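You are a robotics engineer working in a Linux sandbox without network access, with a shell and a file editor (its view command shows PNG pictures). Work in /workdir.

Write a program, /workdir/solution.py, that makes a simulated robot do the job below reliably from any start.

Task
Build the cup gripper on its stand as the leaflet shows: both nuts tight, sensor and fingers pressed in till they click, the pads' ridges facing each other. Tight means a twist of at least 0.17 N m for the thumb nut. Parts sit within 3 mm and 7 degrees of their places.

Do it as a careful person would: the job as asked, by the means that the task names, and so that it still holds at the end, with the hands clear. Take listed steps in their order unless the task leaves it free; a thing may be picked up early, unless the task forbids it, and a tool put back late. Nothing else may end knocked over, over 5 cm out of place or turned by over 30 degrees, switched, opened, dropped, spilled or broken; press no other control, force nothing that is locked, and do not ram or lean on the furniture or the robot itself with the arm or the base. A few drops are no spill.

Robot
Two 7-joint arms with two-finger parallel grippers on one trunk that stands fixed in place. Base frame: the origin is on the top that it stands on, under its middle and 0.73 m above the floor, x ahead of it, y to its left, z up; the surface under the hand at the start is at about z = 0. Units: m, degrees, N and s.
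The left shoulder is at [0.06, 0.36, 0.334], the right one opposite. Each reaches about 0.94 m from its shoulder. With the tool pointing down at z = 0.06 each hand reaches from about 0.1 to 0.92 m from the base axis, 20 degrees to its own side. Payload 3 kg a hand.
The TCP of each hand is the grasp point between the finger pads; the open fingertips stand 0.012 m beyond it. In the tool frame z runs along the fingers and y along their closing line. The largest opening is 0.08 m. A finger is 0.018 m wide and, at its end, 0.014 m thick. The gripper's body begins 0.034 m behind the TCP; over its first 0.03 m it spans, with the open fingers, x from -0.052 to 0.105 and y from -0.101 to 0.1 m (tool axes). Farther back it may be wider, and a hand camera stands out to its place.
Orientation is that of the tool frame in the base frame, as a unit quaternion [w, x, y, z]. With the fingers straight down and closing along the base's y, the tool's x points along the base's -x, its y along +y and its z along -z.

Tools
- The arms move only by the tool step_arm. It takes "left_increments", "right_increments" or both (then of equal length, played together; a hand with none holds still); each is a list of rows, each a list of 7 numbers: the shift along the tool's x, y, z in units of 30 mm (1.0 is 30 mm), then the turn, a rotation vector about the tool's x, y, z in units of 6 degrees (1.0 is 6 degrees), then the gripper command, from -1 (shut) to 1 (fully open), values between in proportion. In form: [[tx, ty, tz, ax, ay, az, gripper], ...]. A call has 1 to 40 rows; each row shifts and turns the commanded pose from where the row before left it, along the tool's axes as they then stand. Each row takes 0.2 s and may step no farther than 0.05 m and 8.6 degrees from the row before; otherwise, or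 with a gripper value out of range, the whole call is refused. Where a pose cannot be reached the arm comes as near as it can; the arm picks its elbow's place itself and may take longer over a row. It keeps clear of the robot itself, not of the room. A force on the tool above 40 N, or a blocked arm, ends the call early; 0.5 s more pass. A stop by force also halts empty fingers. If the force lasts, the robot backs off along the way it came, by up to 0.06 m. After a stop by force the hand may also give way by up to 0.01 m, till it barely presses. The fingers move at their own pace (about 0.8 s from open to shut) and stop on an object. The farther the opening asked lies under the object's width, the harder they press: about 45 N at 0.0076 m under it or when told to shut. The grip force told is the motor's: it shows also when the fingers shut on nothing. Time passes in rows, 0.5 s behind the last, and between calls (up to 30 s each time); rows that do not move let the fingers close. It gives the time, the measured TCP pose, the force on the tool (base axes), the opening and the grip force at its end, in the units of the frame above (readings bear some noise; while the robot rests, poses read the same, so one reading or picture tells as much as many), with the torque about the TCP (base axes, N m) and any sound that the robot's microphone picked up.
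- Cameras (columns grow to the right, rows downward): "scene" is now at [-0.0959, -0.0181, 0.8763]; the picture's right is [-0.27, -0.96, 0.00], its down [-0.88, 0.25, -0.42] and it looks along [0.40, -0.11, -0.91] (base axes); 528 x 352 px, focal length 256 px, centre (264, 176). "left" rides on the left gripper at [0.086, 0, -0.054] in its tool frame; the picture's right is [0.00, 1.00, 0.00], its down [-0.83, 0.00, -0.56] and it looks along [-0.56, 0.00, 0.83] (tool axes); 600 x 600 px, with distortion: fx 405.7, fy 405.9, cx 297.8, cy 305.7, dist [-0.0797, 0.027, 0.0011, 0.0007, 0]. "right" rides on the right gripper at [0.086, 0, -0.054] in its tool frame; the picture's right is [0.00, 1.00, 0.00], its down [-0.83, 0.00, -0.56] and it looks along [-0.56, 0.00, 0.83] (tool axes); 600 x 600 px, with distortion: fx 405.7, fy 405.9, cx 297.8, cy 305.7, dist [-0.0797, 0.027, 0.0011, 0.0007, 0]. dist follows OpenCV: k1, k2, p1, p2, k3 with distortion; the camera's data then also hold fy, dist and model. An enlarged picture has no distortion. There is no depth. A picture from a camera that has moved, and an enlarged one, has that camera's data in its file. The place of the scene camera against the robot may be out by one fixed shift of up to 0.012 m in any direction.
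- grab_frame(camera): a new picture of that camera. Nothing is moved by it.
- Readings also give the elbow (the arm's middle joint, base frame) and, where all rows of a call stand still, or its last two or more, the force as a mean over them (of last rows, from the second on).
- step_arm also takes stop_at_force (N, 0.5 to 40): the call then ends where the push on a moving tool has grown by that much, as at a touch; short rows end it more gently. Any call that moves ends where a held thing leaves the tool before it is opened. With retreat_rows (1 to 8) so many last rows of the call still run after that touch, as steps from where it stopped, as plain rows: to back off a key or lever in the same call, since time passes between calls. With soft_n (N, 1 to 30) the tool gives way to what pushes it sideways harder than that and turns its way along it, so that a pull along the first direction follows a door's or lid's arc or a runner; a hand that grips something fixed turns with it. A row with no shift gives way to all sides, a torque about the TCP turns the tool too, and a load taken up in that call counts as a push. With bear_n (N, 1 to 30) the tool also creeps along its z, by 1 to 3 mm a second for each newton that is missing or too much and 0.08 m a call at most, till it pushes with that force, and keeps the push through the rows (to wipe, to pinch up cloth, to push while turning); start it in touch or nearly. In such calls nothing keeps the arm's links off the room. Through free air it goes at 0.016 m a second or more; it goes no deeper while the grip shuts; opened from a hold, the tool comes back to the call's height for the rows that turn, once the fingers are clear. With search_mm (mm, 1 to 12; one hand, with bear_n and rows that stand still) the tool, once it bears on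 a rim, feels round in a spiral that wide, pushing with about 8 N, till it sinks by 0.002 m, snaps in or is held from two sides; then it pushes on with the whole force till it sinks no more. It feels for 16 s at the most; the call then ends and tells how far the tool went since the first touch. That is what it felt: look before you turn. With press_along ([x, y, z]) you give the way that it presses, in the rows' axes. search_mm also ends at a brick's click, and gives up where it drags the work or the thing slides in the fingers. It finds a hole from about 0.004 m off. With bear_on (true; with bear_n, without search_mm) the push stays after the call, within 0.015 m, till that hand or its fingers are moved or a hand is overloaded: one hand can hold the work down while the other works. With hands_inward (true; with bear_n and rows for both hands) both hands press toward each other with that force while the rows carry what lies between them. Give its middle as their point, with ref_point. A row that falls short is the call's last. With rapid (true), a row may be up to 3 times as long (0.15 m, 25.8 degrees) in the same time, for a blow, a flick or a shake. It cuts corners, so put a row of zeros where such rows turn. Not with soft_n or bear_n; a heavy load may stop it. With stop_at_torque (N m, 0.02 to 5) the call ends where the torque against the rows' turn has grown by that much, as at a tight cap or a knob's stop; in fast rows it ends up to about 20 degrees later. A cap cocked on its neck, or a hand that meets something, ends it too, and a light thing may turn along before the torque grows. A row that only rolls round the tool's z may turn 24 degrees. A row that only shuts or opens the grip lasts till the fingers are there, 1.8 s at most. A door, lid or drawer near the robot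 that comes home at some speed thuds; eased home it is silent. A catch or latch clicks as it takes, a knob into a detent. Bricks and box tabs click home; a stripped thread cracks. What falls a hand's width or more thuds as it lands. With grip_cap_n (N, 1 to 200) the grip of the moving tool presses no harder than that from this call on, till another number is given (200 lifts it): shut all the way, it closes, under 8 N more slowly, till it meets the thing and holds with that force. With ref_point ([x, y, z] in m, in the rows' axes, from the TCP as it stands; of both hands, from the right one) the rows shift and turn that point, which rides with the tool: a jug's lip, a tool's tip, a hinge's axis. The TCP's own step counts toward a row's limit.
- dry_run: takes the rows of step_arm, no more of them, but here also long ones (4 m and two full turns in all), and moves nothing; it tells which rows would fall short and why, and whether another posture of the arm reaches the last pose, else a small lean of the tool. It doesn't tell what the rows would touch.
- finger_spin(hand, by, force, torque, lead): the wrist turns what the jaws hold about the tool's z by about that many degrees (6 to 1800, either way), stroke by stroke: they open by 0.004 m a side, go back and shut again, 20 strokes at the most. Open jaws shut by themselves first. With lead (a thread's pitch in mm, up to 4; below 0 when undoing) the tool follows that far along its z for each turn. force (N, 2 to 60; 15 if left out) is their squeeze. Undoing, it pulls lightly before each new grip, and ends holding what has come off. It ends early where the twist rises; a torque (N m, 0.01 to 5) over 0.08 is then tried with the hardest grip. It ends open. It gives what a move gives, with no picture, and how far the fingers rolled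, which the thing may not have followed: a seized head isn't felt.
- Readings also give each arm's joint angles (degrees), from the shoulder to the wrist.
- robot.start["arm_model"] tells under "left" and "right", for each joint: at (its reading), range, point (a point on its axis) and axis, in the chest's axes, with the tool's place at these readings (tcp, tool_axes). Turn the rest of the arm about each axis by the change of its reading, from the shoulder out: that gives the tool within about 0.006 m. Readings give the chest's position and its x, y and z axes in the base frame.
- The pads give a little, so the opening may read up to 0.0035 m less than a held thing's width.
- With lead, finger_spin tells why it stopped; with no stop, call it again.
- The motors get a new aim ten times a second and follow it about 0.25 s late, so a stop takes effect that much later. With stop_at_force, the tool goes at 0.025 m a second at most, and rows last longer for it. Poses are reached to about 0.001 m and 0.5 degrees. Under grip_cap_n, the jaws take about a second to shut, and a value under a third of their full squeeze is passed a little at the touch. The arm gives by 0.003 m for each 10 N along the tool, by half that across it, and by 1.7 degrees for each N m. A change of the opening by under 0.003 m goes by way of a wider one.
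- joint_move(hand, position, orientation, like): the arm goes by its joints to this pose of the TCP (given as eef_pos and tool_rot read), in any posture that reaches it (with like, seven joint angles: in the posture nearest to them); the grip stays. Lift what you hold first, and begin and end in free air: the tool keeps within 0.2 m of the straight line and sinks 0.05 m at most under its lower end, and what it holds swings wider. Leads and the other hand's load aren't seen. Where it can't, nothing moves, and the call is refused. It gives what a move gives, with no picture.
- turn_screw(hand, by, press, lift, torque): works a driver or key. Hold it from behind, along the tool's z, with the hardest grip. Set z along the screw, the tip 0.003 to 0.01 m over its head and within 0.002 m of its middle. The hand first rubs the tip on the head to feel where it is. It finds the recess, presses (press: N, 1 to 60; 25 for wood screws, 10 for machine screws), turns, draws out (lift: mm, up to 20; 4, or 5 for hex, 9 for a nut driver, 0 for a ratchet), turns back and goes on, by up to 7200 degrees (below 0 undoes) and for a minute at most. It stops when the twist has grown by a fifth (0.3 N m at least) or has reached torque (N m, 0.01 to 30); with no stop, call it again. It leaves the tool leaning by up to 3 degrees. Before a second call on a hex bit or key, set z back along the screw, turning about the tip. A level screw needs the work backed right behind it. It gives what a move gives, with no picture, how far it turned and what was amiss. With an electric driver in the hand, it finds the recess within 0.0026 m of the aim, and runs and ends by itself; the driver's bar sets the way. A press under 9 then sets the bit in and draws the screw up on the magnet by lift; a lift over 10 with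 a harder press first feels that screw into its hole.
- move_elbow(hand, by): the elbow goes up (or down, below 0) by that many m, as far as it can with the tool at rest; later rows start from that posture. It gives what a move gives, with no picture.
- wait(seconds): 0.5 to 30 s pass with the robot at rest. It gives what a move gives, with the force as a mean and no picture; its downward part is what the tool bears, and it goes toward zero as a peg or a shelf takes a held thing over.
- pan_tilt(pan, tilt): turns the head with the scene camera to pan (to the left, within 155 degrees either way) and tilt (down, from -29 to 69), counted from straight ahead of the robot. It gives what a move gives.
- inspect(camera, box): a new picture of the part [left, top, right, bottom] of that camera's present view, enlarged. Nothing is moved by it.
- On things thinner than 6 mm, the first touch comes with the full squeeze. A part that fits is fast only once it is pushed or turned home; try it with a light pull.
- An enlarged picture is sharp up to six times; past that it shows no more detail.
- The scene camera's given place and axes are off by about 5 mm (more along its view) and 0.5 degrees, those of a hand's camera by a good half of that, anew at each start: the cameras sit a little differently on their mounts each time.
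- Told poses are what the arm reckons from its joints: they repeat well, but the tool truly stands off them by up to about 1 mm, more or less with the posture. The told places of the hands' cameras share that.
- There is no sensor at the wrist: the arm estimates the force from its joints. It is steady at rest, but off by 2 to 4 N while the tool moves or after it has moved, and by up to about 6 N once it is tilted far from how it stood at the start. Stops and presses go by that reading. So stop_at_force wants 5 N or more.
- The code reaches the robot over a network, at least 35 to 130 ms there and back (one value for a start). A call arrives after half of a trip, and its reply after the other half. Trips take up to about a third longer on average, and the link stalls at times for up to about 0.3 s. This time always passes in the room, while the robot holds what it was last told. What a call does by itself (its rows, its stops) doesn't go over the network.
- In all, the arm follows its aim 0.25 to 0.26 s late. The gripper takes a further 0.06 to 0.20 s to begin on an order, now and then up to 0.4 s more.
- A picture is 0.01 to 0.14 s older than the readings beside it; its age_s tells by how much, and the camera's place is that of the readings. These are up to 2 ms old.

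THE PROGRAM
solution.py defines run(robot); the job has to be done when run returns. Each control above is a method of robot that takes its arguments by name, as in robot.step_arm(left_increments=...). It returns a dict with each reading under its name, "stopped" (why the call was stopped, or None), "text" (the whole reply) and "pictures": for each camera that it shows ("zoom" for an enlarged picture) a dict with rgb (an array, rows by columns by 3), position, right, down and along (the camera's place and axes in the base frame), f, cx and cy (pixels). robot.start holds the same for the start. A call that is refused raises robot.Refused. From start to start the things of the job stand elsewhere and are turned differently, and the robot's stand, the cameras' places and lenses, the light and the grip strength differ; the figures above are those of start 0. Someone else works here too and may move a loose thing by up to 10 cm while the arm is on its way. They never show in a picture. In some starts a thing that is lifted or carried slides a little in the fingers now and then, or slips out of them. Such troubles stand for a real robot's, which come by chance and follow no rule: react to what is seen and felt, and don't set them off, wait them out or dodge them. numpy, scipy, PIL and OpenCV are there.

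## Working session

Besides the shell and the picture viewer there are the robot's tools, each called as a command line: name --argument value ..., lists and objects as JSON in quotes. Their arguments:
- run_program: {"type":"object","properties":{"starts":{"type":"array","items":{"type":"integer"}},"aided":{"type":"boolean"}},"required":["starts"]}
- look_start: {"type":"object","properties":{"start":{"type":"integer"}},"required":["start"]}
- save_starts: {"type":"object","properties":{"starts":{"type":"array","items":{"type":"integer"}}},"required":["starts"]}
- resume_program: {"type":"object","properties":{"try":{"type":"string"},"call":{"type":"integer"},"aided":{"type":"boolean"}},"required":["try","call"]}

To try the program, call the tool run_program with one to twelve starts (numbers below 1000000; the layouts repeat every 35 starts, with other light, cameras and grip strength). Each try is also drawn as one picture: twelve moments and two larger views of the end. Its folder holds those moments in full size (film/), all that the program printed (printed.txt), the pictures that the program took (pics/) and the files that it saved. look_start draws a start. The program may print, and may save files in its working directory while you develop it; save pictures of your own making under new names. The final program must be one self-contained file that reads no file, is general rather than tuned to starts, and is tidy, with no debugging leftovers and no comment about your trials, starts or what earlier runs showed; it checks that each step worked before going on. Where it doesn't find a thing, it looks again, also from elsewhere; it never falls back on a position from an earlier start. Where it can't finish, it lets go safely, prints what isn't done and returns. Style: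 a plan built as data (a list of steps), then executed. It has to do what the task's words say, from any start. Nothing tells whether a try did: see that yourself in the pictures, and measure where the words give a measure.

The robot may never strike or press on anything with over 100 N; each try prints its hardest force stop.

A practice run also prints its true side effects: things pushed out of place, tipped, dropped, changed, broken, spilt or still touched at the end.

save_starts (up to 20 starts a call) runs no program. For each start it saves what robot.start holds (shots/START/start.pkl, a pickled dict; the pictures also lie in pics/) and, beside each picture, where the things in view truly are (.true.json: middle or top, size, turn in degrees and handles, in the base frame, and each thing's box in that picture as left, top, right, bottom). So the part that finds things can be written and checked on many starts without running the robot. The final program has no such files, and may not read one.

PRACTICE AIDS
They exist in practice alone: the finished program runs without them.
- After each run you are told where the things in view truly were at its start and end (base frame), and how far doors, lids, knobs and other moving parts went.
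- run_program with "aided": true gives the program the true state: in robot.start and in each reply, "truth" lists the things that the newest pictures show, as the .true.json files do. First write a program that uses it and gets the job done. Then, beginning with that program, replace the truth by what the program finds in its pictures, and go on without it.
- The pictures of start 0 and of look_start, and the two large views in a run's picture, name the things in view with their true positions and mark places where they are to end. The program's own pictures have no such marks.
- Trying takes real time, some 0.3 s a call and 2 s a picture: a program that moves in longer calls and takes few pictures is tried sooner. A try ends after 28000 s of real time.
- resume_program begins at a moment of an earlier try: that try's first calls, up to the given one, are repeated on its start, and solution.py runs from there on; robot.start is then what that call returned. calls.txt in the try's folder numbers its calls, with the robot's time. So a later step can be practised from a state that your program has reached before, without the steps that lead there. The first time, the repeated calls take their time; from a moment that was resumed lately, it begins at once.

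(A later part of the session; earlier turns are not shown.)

```bash
cd /workdir && cp -r src src_v12 && ls && cat build.sh && cat x_flip.py && python t_tidy.py 1 | head -30
```

```text
build.sh
dev.py
devhook.py
e1.py
e2.py
e3.py
ed.py
gt.py
lg.sh
lib.py
mc1.txt
mc2a.txt
mc2b.txt
mont.py
off.py
pics
raw.py
runs
shots
solution.py
src
src_v10
src_v11
src_v12
src_v5
src_v7
src_v8
src_v9
start0
t22.py
t408.py
t_a.py
t_aside.py
t_b.py
t_c.py
t_cal.py
t_cal2.py
t_cal3.py
t_cal4.py
t_col.py
t_cov.py
t_cov2.py
t_det.py
t_det2.py
t_dim.py
t_dim2.py
t_fit.py
t_lay.py
t_lay2.py
t_leaf.py
t_load.py
t_loc.py
t_map.py
t_mc.py
t_near.py
t_plan.py
t_reach.py
t_ref.py
t_run.py
t_scene.py
t_stat.py
t_stop.py
t_stop2.py
t_stop3.py
t_stop4.py
t_tidy.py
t_top.py
t_tr.py
t_up.py
v
x.py
x1.py
x_drop.py
x_elbow.py
x_flip.py
#!/bin/bash
# build.sh            : final solution.py (lines ending in "# dev" dropped)
# build.sh lib.py     : same, for import
# build.sh dev [file] : solution.py with dev lines, devhook.py and an optional extra file
python3 - "$@" <<'PY'
import sys,glob
a=sys.argv[1:]; dev=a[:1]==['dev']
t='\n\n'.join(open(f).read().rstrip('\n')+'\n' for f in sorted(glob.glob('/workdir/src/[0-9][0-9]_*.py')))
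if dev: t+='\n'+''.join(open('/workdir/'+f).read() for f in ['devhook.py']+a[1:])
else: t=''.join(l for l in t.splitlines(True) if not l.rstrip().endswith('# dev'))
open('/workdir/'+(a[0] if a and not dev else 'solution.py'),'w').write(t)
PY
DEV.update(fast=False,keep=False,most=40)
def flips(b):
    T=b.table
    for kind in ('cover','stop'):
        t=T.of_kind(kind)[0]; T.loose.remove(t); T.loose.append(Thing(kind,turned_over(kind,t.pose),EXAMINED)); b.strays.add(kind)
        others=[x.middle for x in T.of_kind(kind)[1:]]; ready=[]; forced=[1]; verdicts=DEV.get('setbacks',0)
        def choose():
            parts=[x for x in T.of_kind(kind) if all(norm(x.middle-o)>15 for o in others)][:1]
            return b.useful_grasp(parts) or b.any_grasp(parts)
        def act():
            arm=b.hand_with(choose)
            if best_fitting(arm,arm.load,T.steps[kind],T,T.obstacles(arm)): ready.append(1); trace('READY',kind); print('ready',kind)
            b.put_down(arm)
            if forced and is_tipped(T.loose[-1].pose) and kind=='stop': T.loose[-1].score=EXAMINED
            else: forced.clear()
        for i in range(14):
            checkpoint(b,kind); b.attempt('flip',act)
            if ready: break
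    b.withdraw(); raise SystemExit
PLAN.insert(1,Chore('flips',flips))
_iud=is_upside_down
def is_upside_down(views,part):
    trace('  WAYUP',part.kind,[round(dent(v,part),2) for v,_ in views] if part.kind=='cover' else [round(foot_score(views,part,a),2) for a in (0,90,180,270)] if part.kind=='stop' else '')
    return _iud(views,part)
unused top run
unused attr stray 990
unused local limbs spacing
unused local limbs eye
2687 lines; >120: 0 max 120
```

```bash
cd /workdir && wc -l src/*
```

```text
    19 src/00_head.py
   292 src/10_geometry.py
    69 src/20_parts.py
   157 src/30_vision.py
   306 src/35_detect.py
   117 src/37_locate.py
   312 src/40_arm.py
    46 src/50_room.py
   139 src/55_table.py
   301 src/60_planning.py
   219 src/70_survey.py
   299 src/72_handler.py
   351 src/75_builder.py
    86 src/80_plan.py
    44 src/kin0.py
  2757 total
```

```bash
cd /workdir && cat src/70_survey.py src/72_handler.py
```

```text
# ----------------------------------------------------- getting about, looking

WHOLE = (0, 0, 600, 600)
QUARTERS = [(x, y, x + 340, y + 340) for y in (0, 200) for x in (0, 260)]
HALVES = [(0, 90, 350, 440), (250, 90, 600, 440)]
LOOKOUTS = [((310, 110, 400, 0, 34), QUARTERS), ((400, 120, 380, 0, 12), HALVES),
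            ((430, 420, 380, 0, 12), HALVES), ((350, 430, 400, 0, 34), QUARTERS)]
MORE_LOOKOUTS = [((300, 100, 300, -90, 20), QUARTERS), ((480, 180, 320, -70, 20), QUARTERS),
                 ((520, 380, 320, 0, 20), QUARTERS), ((360, 440, 300, 60, 20), QUARTERS)]
CALIBRATION = [(-170, 0, 20), (-85, 15, -20), (0, 30, -50), (0, 0, -10), (85, 0, 10)]


class Surveyor:
    """Moves the hands about, one at a time, and keeps the knowledge of the table up to date.

    `blanks` holds the lines of sight along which a kind of part was sought in vain, and `strays` the kinds of which
    one may have fallen over."""

    def __init__(self, robot, steps):
        self.robot, self.table = robot, Table(steps)
        self.arms, self.active = [Arm(robot, name) for name in ("left", "right")], None
        self.blanks, self.strays = collections.defaultdict(list), set()

    def way(self, arm, goal, opening, onward):
        paths = itertools.islice(routes(arm, goal, self.table.obstacles(arm), max(arm.width, opening or 0)), 4)
        return next((path for path in paths if arm.can_follow(path + line(goal, onward))), None)

    def travel(self, arm, goal, opening=None, onward=None):
        """Takes the hand to the goal, if it can also go straight on from there to the `onward` pose."""
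        if self.active not in (None, arm):
            self.park()
        onward = goal if onward is None else onward
        path = self.way(arm, goal, opening, onward)
        if path is None and self.way(arm, arm.parking, None, arm.parking) is None:
            trace("  break out", arm.name, describe(arm.aim), arm.joints)  # dev
            arm.break_out()
            path = self.way(arm, goal, opening, onward)
        if path is None:
            arm.shunned.append(onward)
            raise NoWay(f"the {arm.name} hand has no way there")
        self.active, arm.opening = arm, opening or arm.opening
        if not arm.follow(path):
            raise Setback(f"the {arm.name} hand was stopped on its way")
        arm.straighten()

    def park(self):
        if self.active:
            self.travel(self.active, self.active.parking)
            self.active = None

    def look_round(self, arm, corners=WHOLE):
        view, screens = arm.picture(corners), self.table.screens(arm)
        self.table.take_in(view, screens)
        show("round", view, self.table.loose + [self.table.leaflet], arm.screens())  # dev
        view.cache.clear()
        return view

    def sweep(self, arm, lookouts):
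        """Looks over the arm's side of the table. Gives the pictures, each with what hid things in it."""
        views = []
        for (x, y, z, yaw, tilt), tiles in lookouts:
            with contextlib.suppress(Setback):
                self.travel(arm, hand_pose(x, y * arm.side, z, yaw * arm.side, tilt), FULL_OPENING)
                views += [(self.look_round(arm, tile), arm.screens()) for tile in tiles]
        return views

    def circle_round(self, point):
        """Brings a hand's camera to one side of the point after another, and yields its arm each time."""
        arms = sorted(self.arms, key=lambda arm: norm(point[:2] - arm.chain.base) - 150 * (arm is self.active))
        for tilt, arm, turn in itertools.product((0, 25), arms, (-30, -150, 85, 30, -90)):
            pose, obstacles = arm.vantage(point, turn, tilt, 290), self.table.obstacles(arm)
            if obstacles.hand_room(pose, FULL_OPENING) > 5 and strain(arm, obstacles, pose) < 60:
                with contextlib.suppress(NoWay):
                    self.travel(arm, pose, FULL_OPENING)
                    yield arm

    def examine(self, kind, sight):
        """Looks at a line of sight from three sides. Gives the part there or None, and what else may be the part."""
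        table, views, leads = self.table, [], []
        for arm in itertools.islice(self.circle_round(0.8 * sight[0] + 0.2 * sight[1]), 3):
            views.append((arm.look(sight, SHAPES[kind].radius + 15), table.known(arm)))
            leads += suspects(arm.picture(WHOLE), kind, table.known(arm), table.bounds)
        if len(views) < 2:
            return None, leads
        part = locate(views, kind, sight, table.berths(kind))
        trace("  located", listing([part]), part.pose[2], len(views), sight.ravel(), len(leads))  # dev
        for view, screens in views: show("locate", view, [part], screens)  # dev
        if part.score < LIKELY or not table.can_rest(part):
            return None, leads
        centred = norm(np.linspace(*sight, 30) - part.middle, axis=1).min() < 30
        if part.score < (SURE if centred else 0.6):
            return None, leads + [(3, plumb_line(part))]
        return Thing(kind, part.pose, EXAMINED), leads

    def follow_up(self, kind, leads):
        """Examines one lead after another, the best-attested first. Gives the part, or None."""
        def promise(sight):
            return (sum(worth for worth, other in leads if cross(sight, other))
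                    * 0.3 ** sum(cross(sight, blank) for blank in self.blanks[kind]))

        for _ in range(5):
            if not leads:
                break
            sight = max((sight for _, sight in leads), key=promise)
            part, more = self.examine(kind, sight)
            if part:
                return part
            self.blanks[kind].append(sight)
            leads = [lead for lead in leads + more if not cross(lead[1], sight)]
        return None

    def track_down(self, stray):
        """Looks for a part at and round the place where it was last. Gives it as it lies now, or None."""
        self.blanks[stray.kind].clear()
        self.strays.add(stray.kind)
        return self.follow_up(stray.kind, [(1, plumb_line(stray))])

    def search_table(self, kinds, lookouts):
        """Looks over the table again for parts that are missing, also for any that do not lie flat on it."""
        table, leads = self.table, collections.defaultdict(list)

        def missing():
            return [kind for kind in kinds if not table.all_found(kind)]

        for arm in sorted(self.arms, key=lambda arm: arm is not self.active):
            for view, screens in self.sweep(arm, lookouts) if missing() else ():
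                for kind in missing():
                    leads[kind] += suspects(view, kind, screens + table.known(arm), table.bounds)
        for kind in missing():
            part = self.follow_up(kind, leads[kind])
            table.merge([part] if part else [], table.loose)

    def overlook(self):
        """Finds the leaflet, the stand and the notebook roughly, with the head's camera."""
        table = self.table
        screens = [(TRUNK["left"], np.eye(4))] + [link for arm in self.arms for link in arm.chain.links(arm.joints)]
        for pan in (0, -20, 20):
            self.robot.pan_tilt(pan=pan, tilt=65)
            self.robot.wait(seconds=0.5)
            picture = self.robot.grab_frame(camera="scene")["pictures"]["scene"]
            whole = View(picture, camera_frame(picture))
            table.leaflet, stands = detect_leaflet(whole, screens), []
            for middle in np.array([(350, 0, 0), (560, 400, 0), (560, -400, 0)]):
                half = 250 * whole.scale(middle) * whole.size / whole.size[0]
                pixel = np.clip(whole.project(middle), half, whole.size - half)
                corners = [int(round(corner)) for corner in (*(pixel - half), *(pixel + half))]
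                picture = self.robot.inspect(camera="scene", box=corners)["pictures"]["zoom"]
                view = View(picture, camera_frame(picture))
                stands += detect(view, "stand", screens + [table.leaflet.solid], table.bounds)
                table.take_in(view, screens + [table.leaflet.solid], {"notebook"})
            stands = [stand for stand in stands if stand.score > 0.3]
            if stands and table.leaflet.score > 0.35:
                table.stand = upright(max(stands, key=lambda stand: stand.score).pose)
                return
        raise Setback("the stand and the leaflet are not to be seen")

    def sight_stand(self, arm, reach):
        """The stand's pose as the hand's camera shows it, and the weights of its six freedoms."""
        shape, screens = SHAPES["stand"], arm.screens()
        view = arm.look(apply(self.table.stand, shape.corners), reach)
        poses = [self.table.stand @ level(yaw=yaw) for yaw in np.arange(-4, 4.1, 1.0)]
        guesses = [fit([(view, screens)], shape, pose, (9, 9, 6, 1, 1, 3), (4, 3, 2, 1.5, 1, 0.7, 0.5, 0.35, 0.35))
                   for _, pose in search(view, shape, poses, FLAT, reach, 1.5, screens, 3)]
        pose = max(guesses, key=lambda guess: edge_score(view, shape, guess, screens), default=None)
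        if pose is None or edge_score(view, shape, pose, screens) < 0.35:
            raise Setback("the stand does not show in the hand's camera")
        show("stand", view, [Thing("stand", pose)], screens)  # dev
        rows = 0.3 * edge_equations(view, shape, pose, screens, 0.35)[0]
        doubt = inv(rows.T @ rows) + np.diag([0.25, 0.25, 0.25, 0.07, 0.07, 0.07]) ** 2
        return pose, np.linalg.cholesky(inv(doubt)).T

    def calibrate(self, arm):
        """Finds where the camera sits on the hand, from pictures of the stand taken from all round."""
        table, sightings = self.table, []
        for turn, tilt, back in CALIBRATION:
            spot = level(*table.stand[:2, 3], 0, arm.chain.bearing(table.stand) + turn)
            with contextlib.suppress(Setback):
                self.travel(arm, spot @ hand_pose(-back, 0, 190, 0, tilt), FULL_OPENING)
                pose, weights = self.sight_stand(arm, 16 if sightings else 36)
                camera, table.stand = arm.pose @ arm.mount, upright(pose)
                sightings.append((camera, inv(camera) @ pose, weights))
        if len(sightings) < 3:
            raise Setback(f"the {arm.name} camera could not be calibrated")

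        def misses(values):
            stand, change = table.stand @ twist(values[6:]), twist(values[:6])
            found = [weights @ offset(stand, camera @ change @ seen) for camera, seen, weights in sightings]
            return np.concatenate(found + [values / (4, 4, 4, 0.4, 0.4, 0.4, 20, 20, 0.6, 0.05, 0.05, 9)])

        values = least_squares(misses, np.zeros(12), loss="soft_l1", f_scale=2).x
        trace("cal", arm.name, len(sightings), values, round(np.sum(misses(values) ** 2), 1))  # dev
        arm.mount, table.stand = arm.mount @ twist(values[:6]), upright(table.stand @ twist(values[6:]))
        arm.stand = table.stand

    def survey(self):
        """Clears the head's view, calibrates both hand cameras, and finds what is on the table."""
        table = self.table
        for arm in self.arms:
            arm.move(lifted(arm.aim, max(0, arm.parking[2, 3] - arm.aim[2, 3])))
        for arm in self.arms * 2:
            if gap(arm.pose, arm.parking) > 20:
                arm.jump(arm.parking)
        if any(gap(arm.pose, arm.parking) > 20 for arm in self.arms):
            raise Setback("the arms could not be moved aside")
        self.overlook()
        views, from_head = [], table.stand
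        for arm in self.arms:
            self.calibrate(arm)
            if not views:
                shift = frame(table.stand[:3, 3] - from_head[:3, 3])
                table.leaflet, table.loose = table.leaflet.seen_from(shift), [t.seen_from(shift) for t in table.loose]
            views += self.sweep(arm, LOOKOUTS)
        before = table.leaflet.pose  # dev
        table.leaflet.pose = fit(views, *table.leaflet.solid, (10, 1, 10, 0, 2, 0), (12, 8, 5, 3, 2, 2))
        trace("leaflet", table.leaflet.pose[:2, 3], offset(before, table.leaflet.pose))  # dev
        trace("found", listing(table.loose))  # dev
        unseen = [kind for kind in table.steps if len(table.of_kind(kind)) < table.expected[kind]]
        self.search_table(unseen, MORE_LOOKOUTS)
        trace("missing", [kind for kind in table.steps if not table.all_found(kind)])  # dev
# ----------------------------------------------- taking parts, putting them down

ATTEMPTS = 16
LONGEST_SLIP = 32.0


def gripped(view, screens, part, square, reach):
    """The part's pose once the jaws have shut. They set it `square`, but one that lay aslant may stay partly so."""
    shape, turnable, flat = part.shape, bool(period_of(part.kind, part.pose)), is_flat(part.pose)
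    starts = [turned(square, shape, yaw) for yaw in (-3, -1.5, 0, 1.5, 3) if turnable or not yaw]
    starts += [square @ twist(share * offset(square, part.pose)) for share in (0.25, 0.5, 0.75, 1) if not flat]
    guesses = [pose for _, pose in search(view, shape, starts, FLAT, reach, 0.5, screens, 1 if flat else len(starts))]
    return max((fit([(view, screens)], shape, guess, leeway(square, 2, 0.1, 3 * turnable)) for guess in guesses),
               key=lambda pose: edge_score(view, shape, pose, screens), default=square)


def small_slip(view, screens, tool, load):
    """How the load has moved in the tool's frame, if it has moved but little; and how well the picture shows that."""
    shape = Group([(load.shape, load.pose @ load.bias)])
    pose = fit([(view, screens)], shape, tool, (1, 0.4, 1, 0.7, 2, 0.7), (1, 0.7, 0.5, 0.35, 0.35))
    return inv(tool) @ pose, edge_score(view, shape, pose, screens)


def large_slip(view, screens, tool, load):
    """The same for a load that has sunk in the jaws, or turned about their closing line. Straight down is likeliest."""
    shape, poses = Group([(load.shape, load.pose @ load.bias)]), []
    for fall in np.linspace(0, LONGEST_SLIP - 6, 4):
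        pitched = [lifted(tool, -fall) @ twist((0, 0, 0, 0, pitch, 0)) for pitch in np.arange(-30, 30.1, 2.5)]
        poses += [fit([(view, screens)], shape, guess, (3, 0.4, 3, 0.7, 5, 0.7))
                  for _, guess in search(view, shape, pitched, tool[:3, :3:2].T, 7.5, 0.75, screens)]

    def score(pose):
        return edge_score(view, shape, pose, screens) - 0.025 * gap(tool, pose) - 0.004 * abs(offset(tool, pose)[4])

    def evidence(pose):
        return len(view.outline(shape, pose, screens)[0]) ** 0.5 * (score(pose) - 0.3)

    best = max(poses, key=evidence, default=tool)
    return inv(tool) @ best, score(best)


class Handler(Surveyor):
    """Chooses grasps, takes parts, watches them in the jaws, and puts them down. `intent` is the grasp on its way."""

    def __init__(self, robot, steps):
        super().__init__(robot, steps)
        self.intent, self.shut_in = None, []

    # ---- choosing

    def stage(self, load):
        """Where the load has to go next."""
        step = self.table.steps[load.kind]
        return step.via if load.tipped and step.via else step

    def is_intended(self, grasp):
        return self.intent is not None and grasp.arm is self.intent.arm and near(grasp.tool, self.intent.tool, 12, 10)

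    def best_grasp(self, parts, sequel, tiers, but=(), more=()):
        """The cheapest grasp in the first tier that has one; or None.

        `sequel` tells what it costs to go on from a load. Things in `but` count as gone, those in `more` as there."""
        @functools.lru_cache
        def obstacles(arm, part, margins):
            return self.table.obstacles(arm, [part, *but], more, margins)

        for tier in tiers:
            options, rated = [grasp for part in parts for grasp in grasps(self.arms, part, tier)], {}
            for grasp in options:
                turn = norm(offset(grasp.arm.aim, grasp.tool)[3:])
                grasp.cost += turn / 30 + 20 * (grasp.arm is not self.active) + 50 * (not self.is_intended(grasp))
            for grasp in sorted(options, key=lambda grasp: grasp.cost):
                if len(rated) == 8 or any(cost < grasp.cost + 5 for cost in rated.values()):
                    break
                around = obstacles(grasp.arm, grasp.part, tier.margins)
                cost = sequel(grasp, around)
                if cost < np.inf and grasp.works(around):
                    rated[grasp] = grasp.cost + cost
            if rated:
                return min(rated, key=rated.get)
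        return None

    def useful_grasp(self, parts, tiers=TIERS[:len(TILTS)]):
        """A grasp with which a part can go straight to the stand, or else be turned the right way up; or None."""
        def fitting_cost(grasp, obstacles):
            load = grasp.load(grasp.tool)
            fitting = best_fitting(grasp.arm, load, self.stage(load), self.table, obstacles)
            return fitting.cost if fitting else np.inf

        def righting_cost(grasp, _):
            way = setting(grasp.load(grasp.tool))
            return 0 if way and posture(way[1].pose) > posture(grasp.part.pose) else np.inf

        return (self.best_grasp(parts, fitting_cost, tiers)
                or self.best_grasp([part for part in parts if posture(part.pose) < 1], righting_cost, tiers))

    def any_grasp(self, parts, tiers=TIERS, but=(), more=()):
        """A grasp with which one of the parts can be moved; or None."""
        def setting_cost(grasp, _):
            return 0 if setting(grasp.load(grasp.tool)) else np.inf

        return self.best_grasp(parts, setting_cost, tiers, but, more)

    def clearing_grasp(self, part):
        """A grasp of a neighbour that is in the part's way; or None."""
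        neighbours = {thing for thing in self.table.loose
                      if thing is not part and thing.kind in GRIPS and gap(thing.pose, part.pose) < 200}
        wanted, self.shut_in = self.any_grasp([part], but=neighbours), [part]

        def hinders(thing):
            return not wanted.works(self.table.obstacles(wanted.arm, {part} | neighbours - {thing}))

        return wanted and self.any_grasp(list(filter(hinders, neighbours)))

    # ---- picking

    def pick(self, choose):
        """Takes a part with the grasp that `choose` gives, which is asked again after each look. Gives the arm."""
        table, self.intent = self.table, None
        for _ in range(ATTEMPTS):
            grasp = choose()
            if grasp is None:
                break
            arm, part = grasp.arm, grasp.part
            if self.is_intended(grasp):
                self.take(grasp)
                return arm
            trace("grasp", arm.name, listing([part]), describe(grasp.tool), grasp.skew, grasp.opening, round(grasp.cost))  # dev
            with contextlib.suppress(NoWay):
                self.intent, count = None, min(len(table.of_kind(part.kind)), table.expected[part.kind])
                self.travel(arm, backed(grasp.tool, STAND_OFF), grasp.opening, grasp.tool)
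                self.look_round(arm)
                if len(table.of_kind(part.kind)) < count:
                    raise Setback(f"the {part.kind} is no longer where it was", part)
                self.intent = grasp
        for arm in self.arms:
            arm.shunned.clear()
        raise NoWay("no way to take the part was found")

    def take(self, grasp):
        """Comes down on the part from where the hand waits, shuts the jaws on it, and lifts it."""
        arm, part = grasp.arm, grasp.part
        self.table.loose.remove(part)
        others = [thing.solid for thing in self.table.loose if thing.score > 0.35 and gap(thing.pose, part.pose) < 150]
        views = self.close_in(grasp, others)
        arm.set_opening(0)
        if grasp.grip.for_fitting:
            self.check_way_up(grasp, views)
        view, screens = arm.look(part.corners, 8), self.table.screens(arm) + others
        load = grasp.load(arm.pose)
        pose = arm.pose @ load.pose  # dev
        held = gripped(view, screens, part, arm.pose @ load.pose, 2 + abs(grasp.skew) / 4)
        show("held", view, [Thing(part.kind, held)], screens)  # dev
        arm.load, load.pose, load.score = load, inv(arm.pose) @ held, edge_score(view, part.shape, held, screens)
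        load.bias = inv(load.pose) @ small_slip(view, screens, arm.pose, load)[0] @ load.pose
        trace("  took", "shut", offset(pose, held), "w", round(arm.width, 1), "bias", offset(np.eye(4), load.bias), round(load.score, 2))  # dev
        path = way_out(arm.aim, part)
        if not (arm.still_holds() and arm.move(path[0], stride=5, stop_at_force=25) and arm.move(path[-1], stride=20)):
            arm.shunned.append(grasp.tool)
            raise Setback(f"the {part.kind} did not come up")
        self.check_load(arm)

    def close_in(self, grasp, others):
        """Brings the open jaws round the part. Its pose is made exact from two close views, which are given."""
        arm, part = grasp.arm, grasp.part
        turnable = bool(period_of(part.kind, part.pose))
        spread = leeway(part.pose, 4, 1, 6 * turnable)
        first = arm.look(part.corners, 12), self.table.screens(arm) + others
        seen = pin_down(first[0], part.kind, part.pose, first[1], 4, (-4, -2, 0, 2, 4) if turnable else (0,))
        show("first", first[0], [seen], first[1])  # dev
        doubtful = seen.score < (LIKELY if part.score == EXAMINED else 0.5)
        if doubtful and edge_score(first[0], *seen.solid, first[1]) < 0.72:
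            raise Setback(f"the {part.kind} is not as it seemed", part)
        part.pose, arm.opening = fit([first], part.shape, seen.pose, spread), grasp.opening
        if is_reversed(first[0], part, first[1]):
            self.table.loose.append(Thing(part.kind, turned_over(part.kind, part.pose), EXAMINED))
            raise Setback(f"the {part.kind} lies the other way round")
        tool = grasp.grip.tool(part, grasp.yaw + grasp.skew, grasp.tilt)
        arrived = (tool is not None and arm.move(backed(tool, 50)) and arm.move(backed(tool, 6), stop_at_force=12)
                   and arm.move(tool, stride=2, stop_at_force=10))
        if not arrived:
            arm.shunned.append(grasp.tool)
            raise Setback(f"the fingers did not get round the {part.kind}", part)
        second = arm.look(part.corners), self.table.screens(arm) + others
        before = part.pose  # dev
        part.pose = fit([first, second], part.shape, part.pose, spread)
        show("second", second[0], [part], second[1])  # dev
        trace("  close", round(seen.score, 2), offset(before, part.pose), round(edge_score(second[0], *part.solid, second[1]), 2))  # dev
        if edge_score(second[0], *part.solid, second[1]) < 0.25:
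            raise Setback(f"the {part.kind} is not between the fingers", part)
        return [first, second]

    def check_way_up(self, grasp, views):
        """Makes sure that the part in the jaws stands as it seemed from afar. A stop on its edge is too wide."""
        arm, part, angle = grasp.arm, grasp.part, 0
        if part.kind == "stop" and arm.width > grasp.grip.width + 0.5:
            angle = max((90, 270), key=lambda angle: foot_score(views, part, angle))
        elif part.kind in self.strays and not is_tipped(part.pose) and is_upside_down(views, part):
            angle = 180
        if angle:
            pose = turned_over(part.kind, arm.pose @ grasp.load(arm.pose).pose, angle)
            self.table.loose.append(Thing(part.kind, grounded(part.shape, pose), EXAMINED))
            self.strays.add(part.kind)
            raise Setback(f"the {part.kind} is not the right way up")

    @staticmethod
    def check_grip(arm):
        if not arm.still_holds():
            raise Setback(f"the {arm.load.kind} slipped out")

    def check_load(self, arm, view=None):
        """Looks whether the part is still in the jaws, and where it has slid to."""
        self.check_grip(arm)
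        load, corners = arm.load, arm.load.seen_from(arm.pose).corners
        screens = arm.screens()[:1] + [thing.solid for thing in self.table.assembly]
        view = view or arm.look(np.vstack([corners, corners - (0, 0, LONGEST_SLIP)]))
        slip, score = small_slip(view, screens, arm.pose, load)
        trace("  load", offset(np.eye(4), slip), round(score, 2))  # dev
        if score < 0.9 * load.score:
            far, far_score = large_slip(view, screens, arm.pose, load)
            trace("  load far" if far_score > score + 0.1 else "  # far", offset(np.eye(4), far), round(far_score, 2))  # dev
            if far_score > score + 0.1:
                slip, score = far, far_score
        if score > 0.5 * load.score and not near(level(), slip, 0.5, 1):
            load.pose = slip @ load.pose
        show("load", view, [load.seen_from(arm.pose)], screens[:1])  # dev

    # ---- putting down

    def free_places(self, arm, tool, part):
        """Frames on the table, the best first, in which the arm can set down its load with the tool at that pose.

        They lie well apart, and leave room round the stand and round a part that is `shut_in`."""
        obstacles = self.table.obstacles(arm)
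        taken = [(pose, 200) for pose in [self.table.stand] + [t.pose for t in self.table.loose if t in self.shut_in]]
        space = cKDTree(obstacles.points[:, :2]).query(PLACES)[0] - part.shape.radius
        outlying = np.maximum(abs(PLACES[:, 1]) - 240, 0) + np.maximum(300 - PLACES[:, 0], 0)
        costs = norm(PLACES - arm.aim[:2, 3], axis=1) - 5 * np.minimum(space, 70) + 1.5 * outlying
        for i in np.argsort(costs):
            spot = level(*PLACES[i])
            if space[i] < 15 - part.shape.radius / 3 or any(gap(spot, pose) < apart for pose, apart in taken):
                continue
            for yaw in sorted(range(-150, 181, 30), key=abs):
                place = spot @ level(yaw=yaw_of(arm.aim @ POINTING_DOWN) + yaw)
                path = [place @ tool] + way_out(place @ tool, part)
                if (strain(arm, obstacles, path[0], path[-1]) < 30
                        and obstacles.room(part.seen_from(place).solid) >= PLENTY
                        and all(obstacles.hand_room(pose, arm.load.grip.width + 14) > 5 for pose in path)):
                    taken.append((place, 100))
                    yield place

    def handy_place(self, arm, tool, part):
        """A free place from which the part can go on toward the stand; failing that, any free place."""
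        self.intent = None
        some, all_places = itertools.tee(itertools.islice(self.free_places(arm, tool, part), 60))
        tiers = TIERS[:len(TILTS)] if is_tipped(part.pose) else [Tier((0,))]
        return next(itertools.chain((place for place in some if self.useful_grasp([part.seen_from(place)], tiers)),
                                    all_places), None)

    def put_down(self, arm):
        """Leaves the load at a free place on the table, as nearly upright as can be."""
        load = arm.load
        self.check_load(arm)
        for _ in range(4):
            way = setting(load)
            place = self.handy_place(arm, *way) if way else None
            if place is None:
                break
            tool, part, held = place @ way[0], way[1].seen_from(place), load.pose
            trace("  put", listing([part]), part.pose[2], describe(tool))  # dev
            with contextlib.suppress(NoWay):
                self.travel(arm, way_out(tool, part)[-1], onward=tool)
                self.look_round(arm)
                self.check_load(arm)
                if near(held, load.pose, 1.5, 3) and self.set_down(arm, tool, part):
                    self.table.loose.append(part)
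                    return
        raise Setback(f"no place was found for the {load.kind}")

    def set_down(self, arm, tool, part):
        """Lowers the load till it touches the table, and lets go. Tells whether it did."""
        path, obstacles = way_out(tool, part), self.table.obstacles(arm)
        if obstacles.hand_room(path[0], arm.load.grip.width + 10, arm.load) < 1:
            return False
        if arm.move(*path[:0:-1], stride=20) and arm.move(path[0], stop_at_force=12):
            arm.move(lifted(tool, -1), stride=1, stop_at_force=6)
        self.check_grip(arm)
        if abs(arm.pose[2, 3] - tool[2, 3]) > 12:
            arm.shunned.append(tool)
            arm.move(*path[1:], stride=20)
            return False
        self.let_go(arm, 10)
        return True

    @staticmethod
    def let_go(arm, slack=RELEASE):
        arm.set_opening(max(arm.load.grip.width, arm.width) + slack)
        arm.load = None
        arm.back_off()
```

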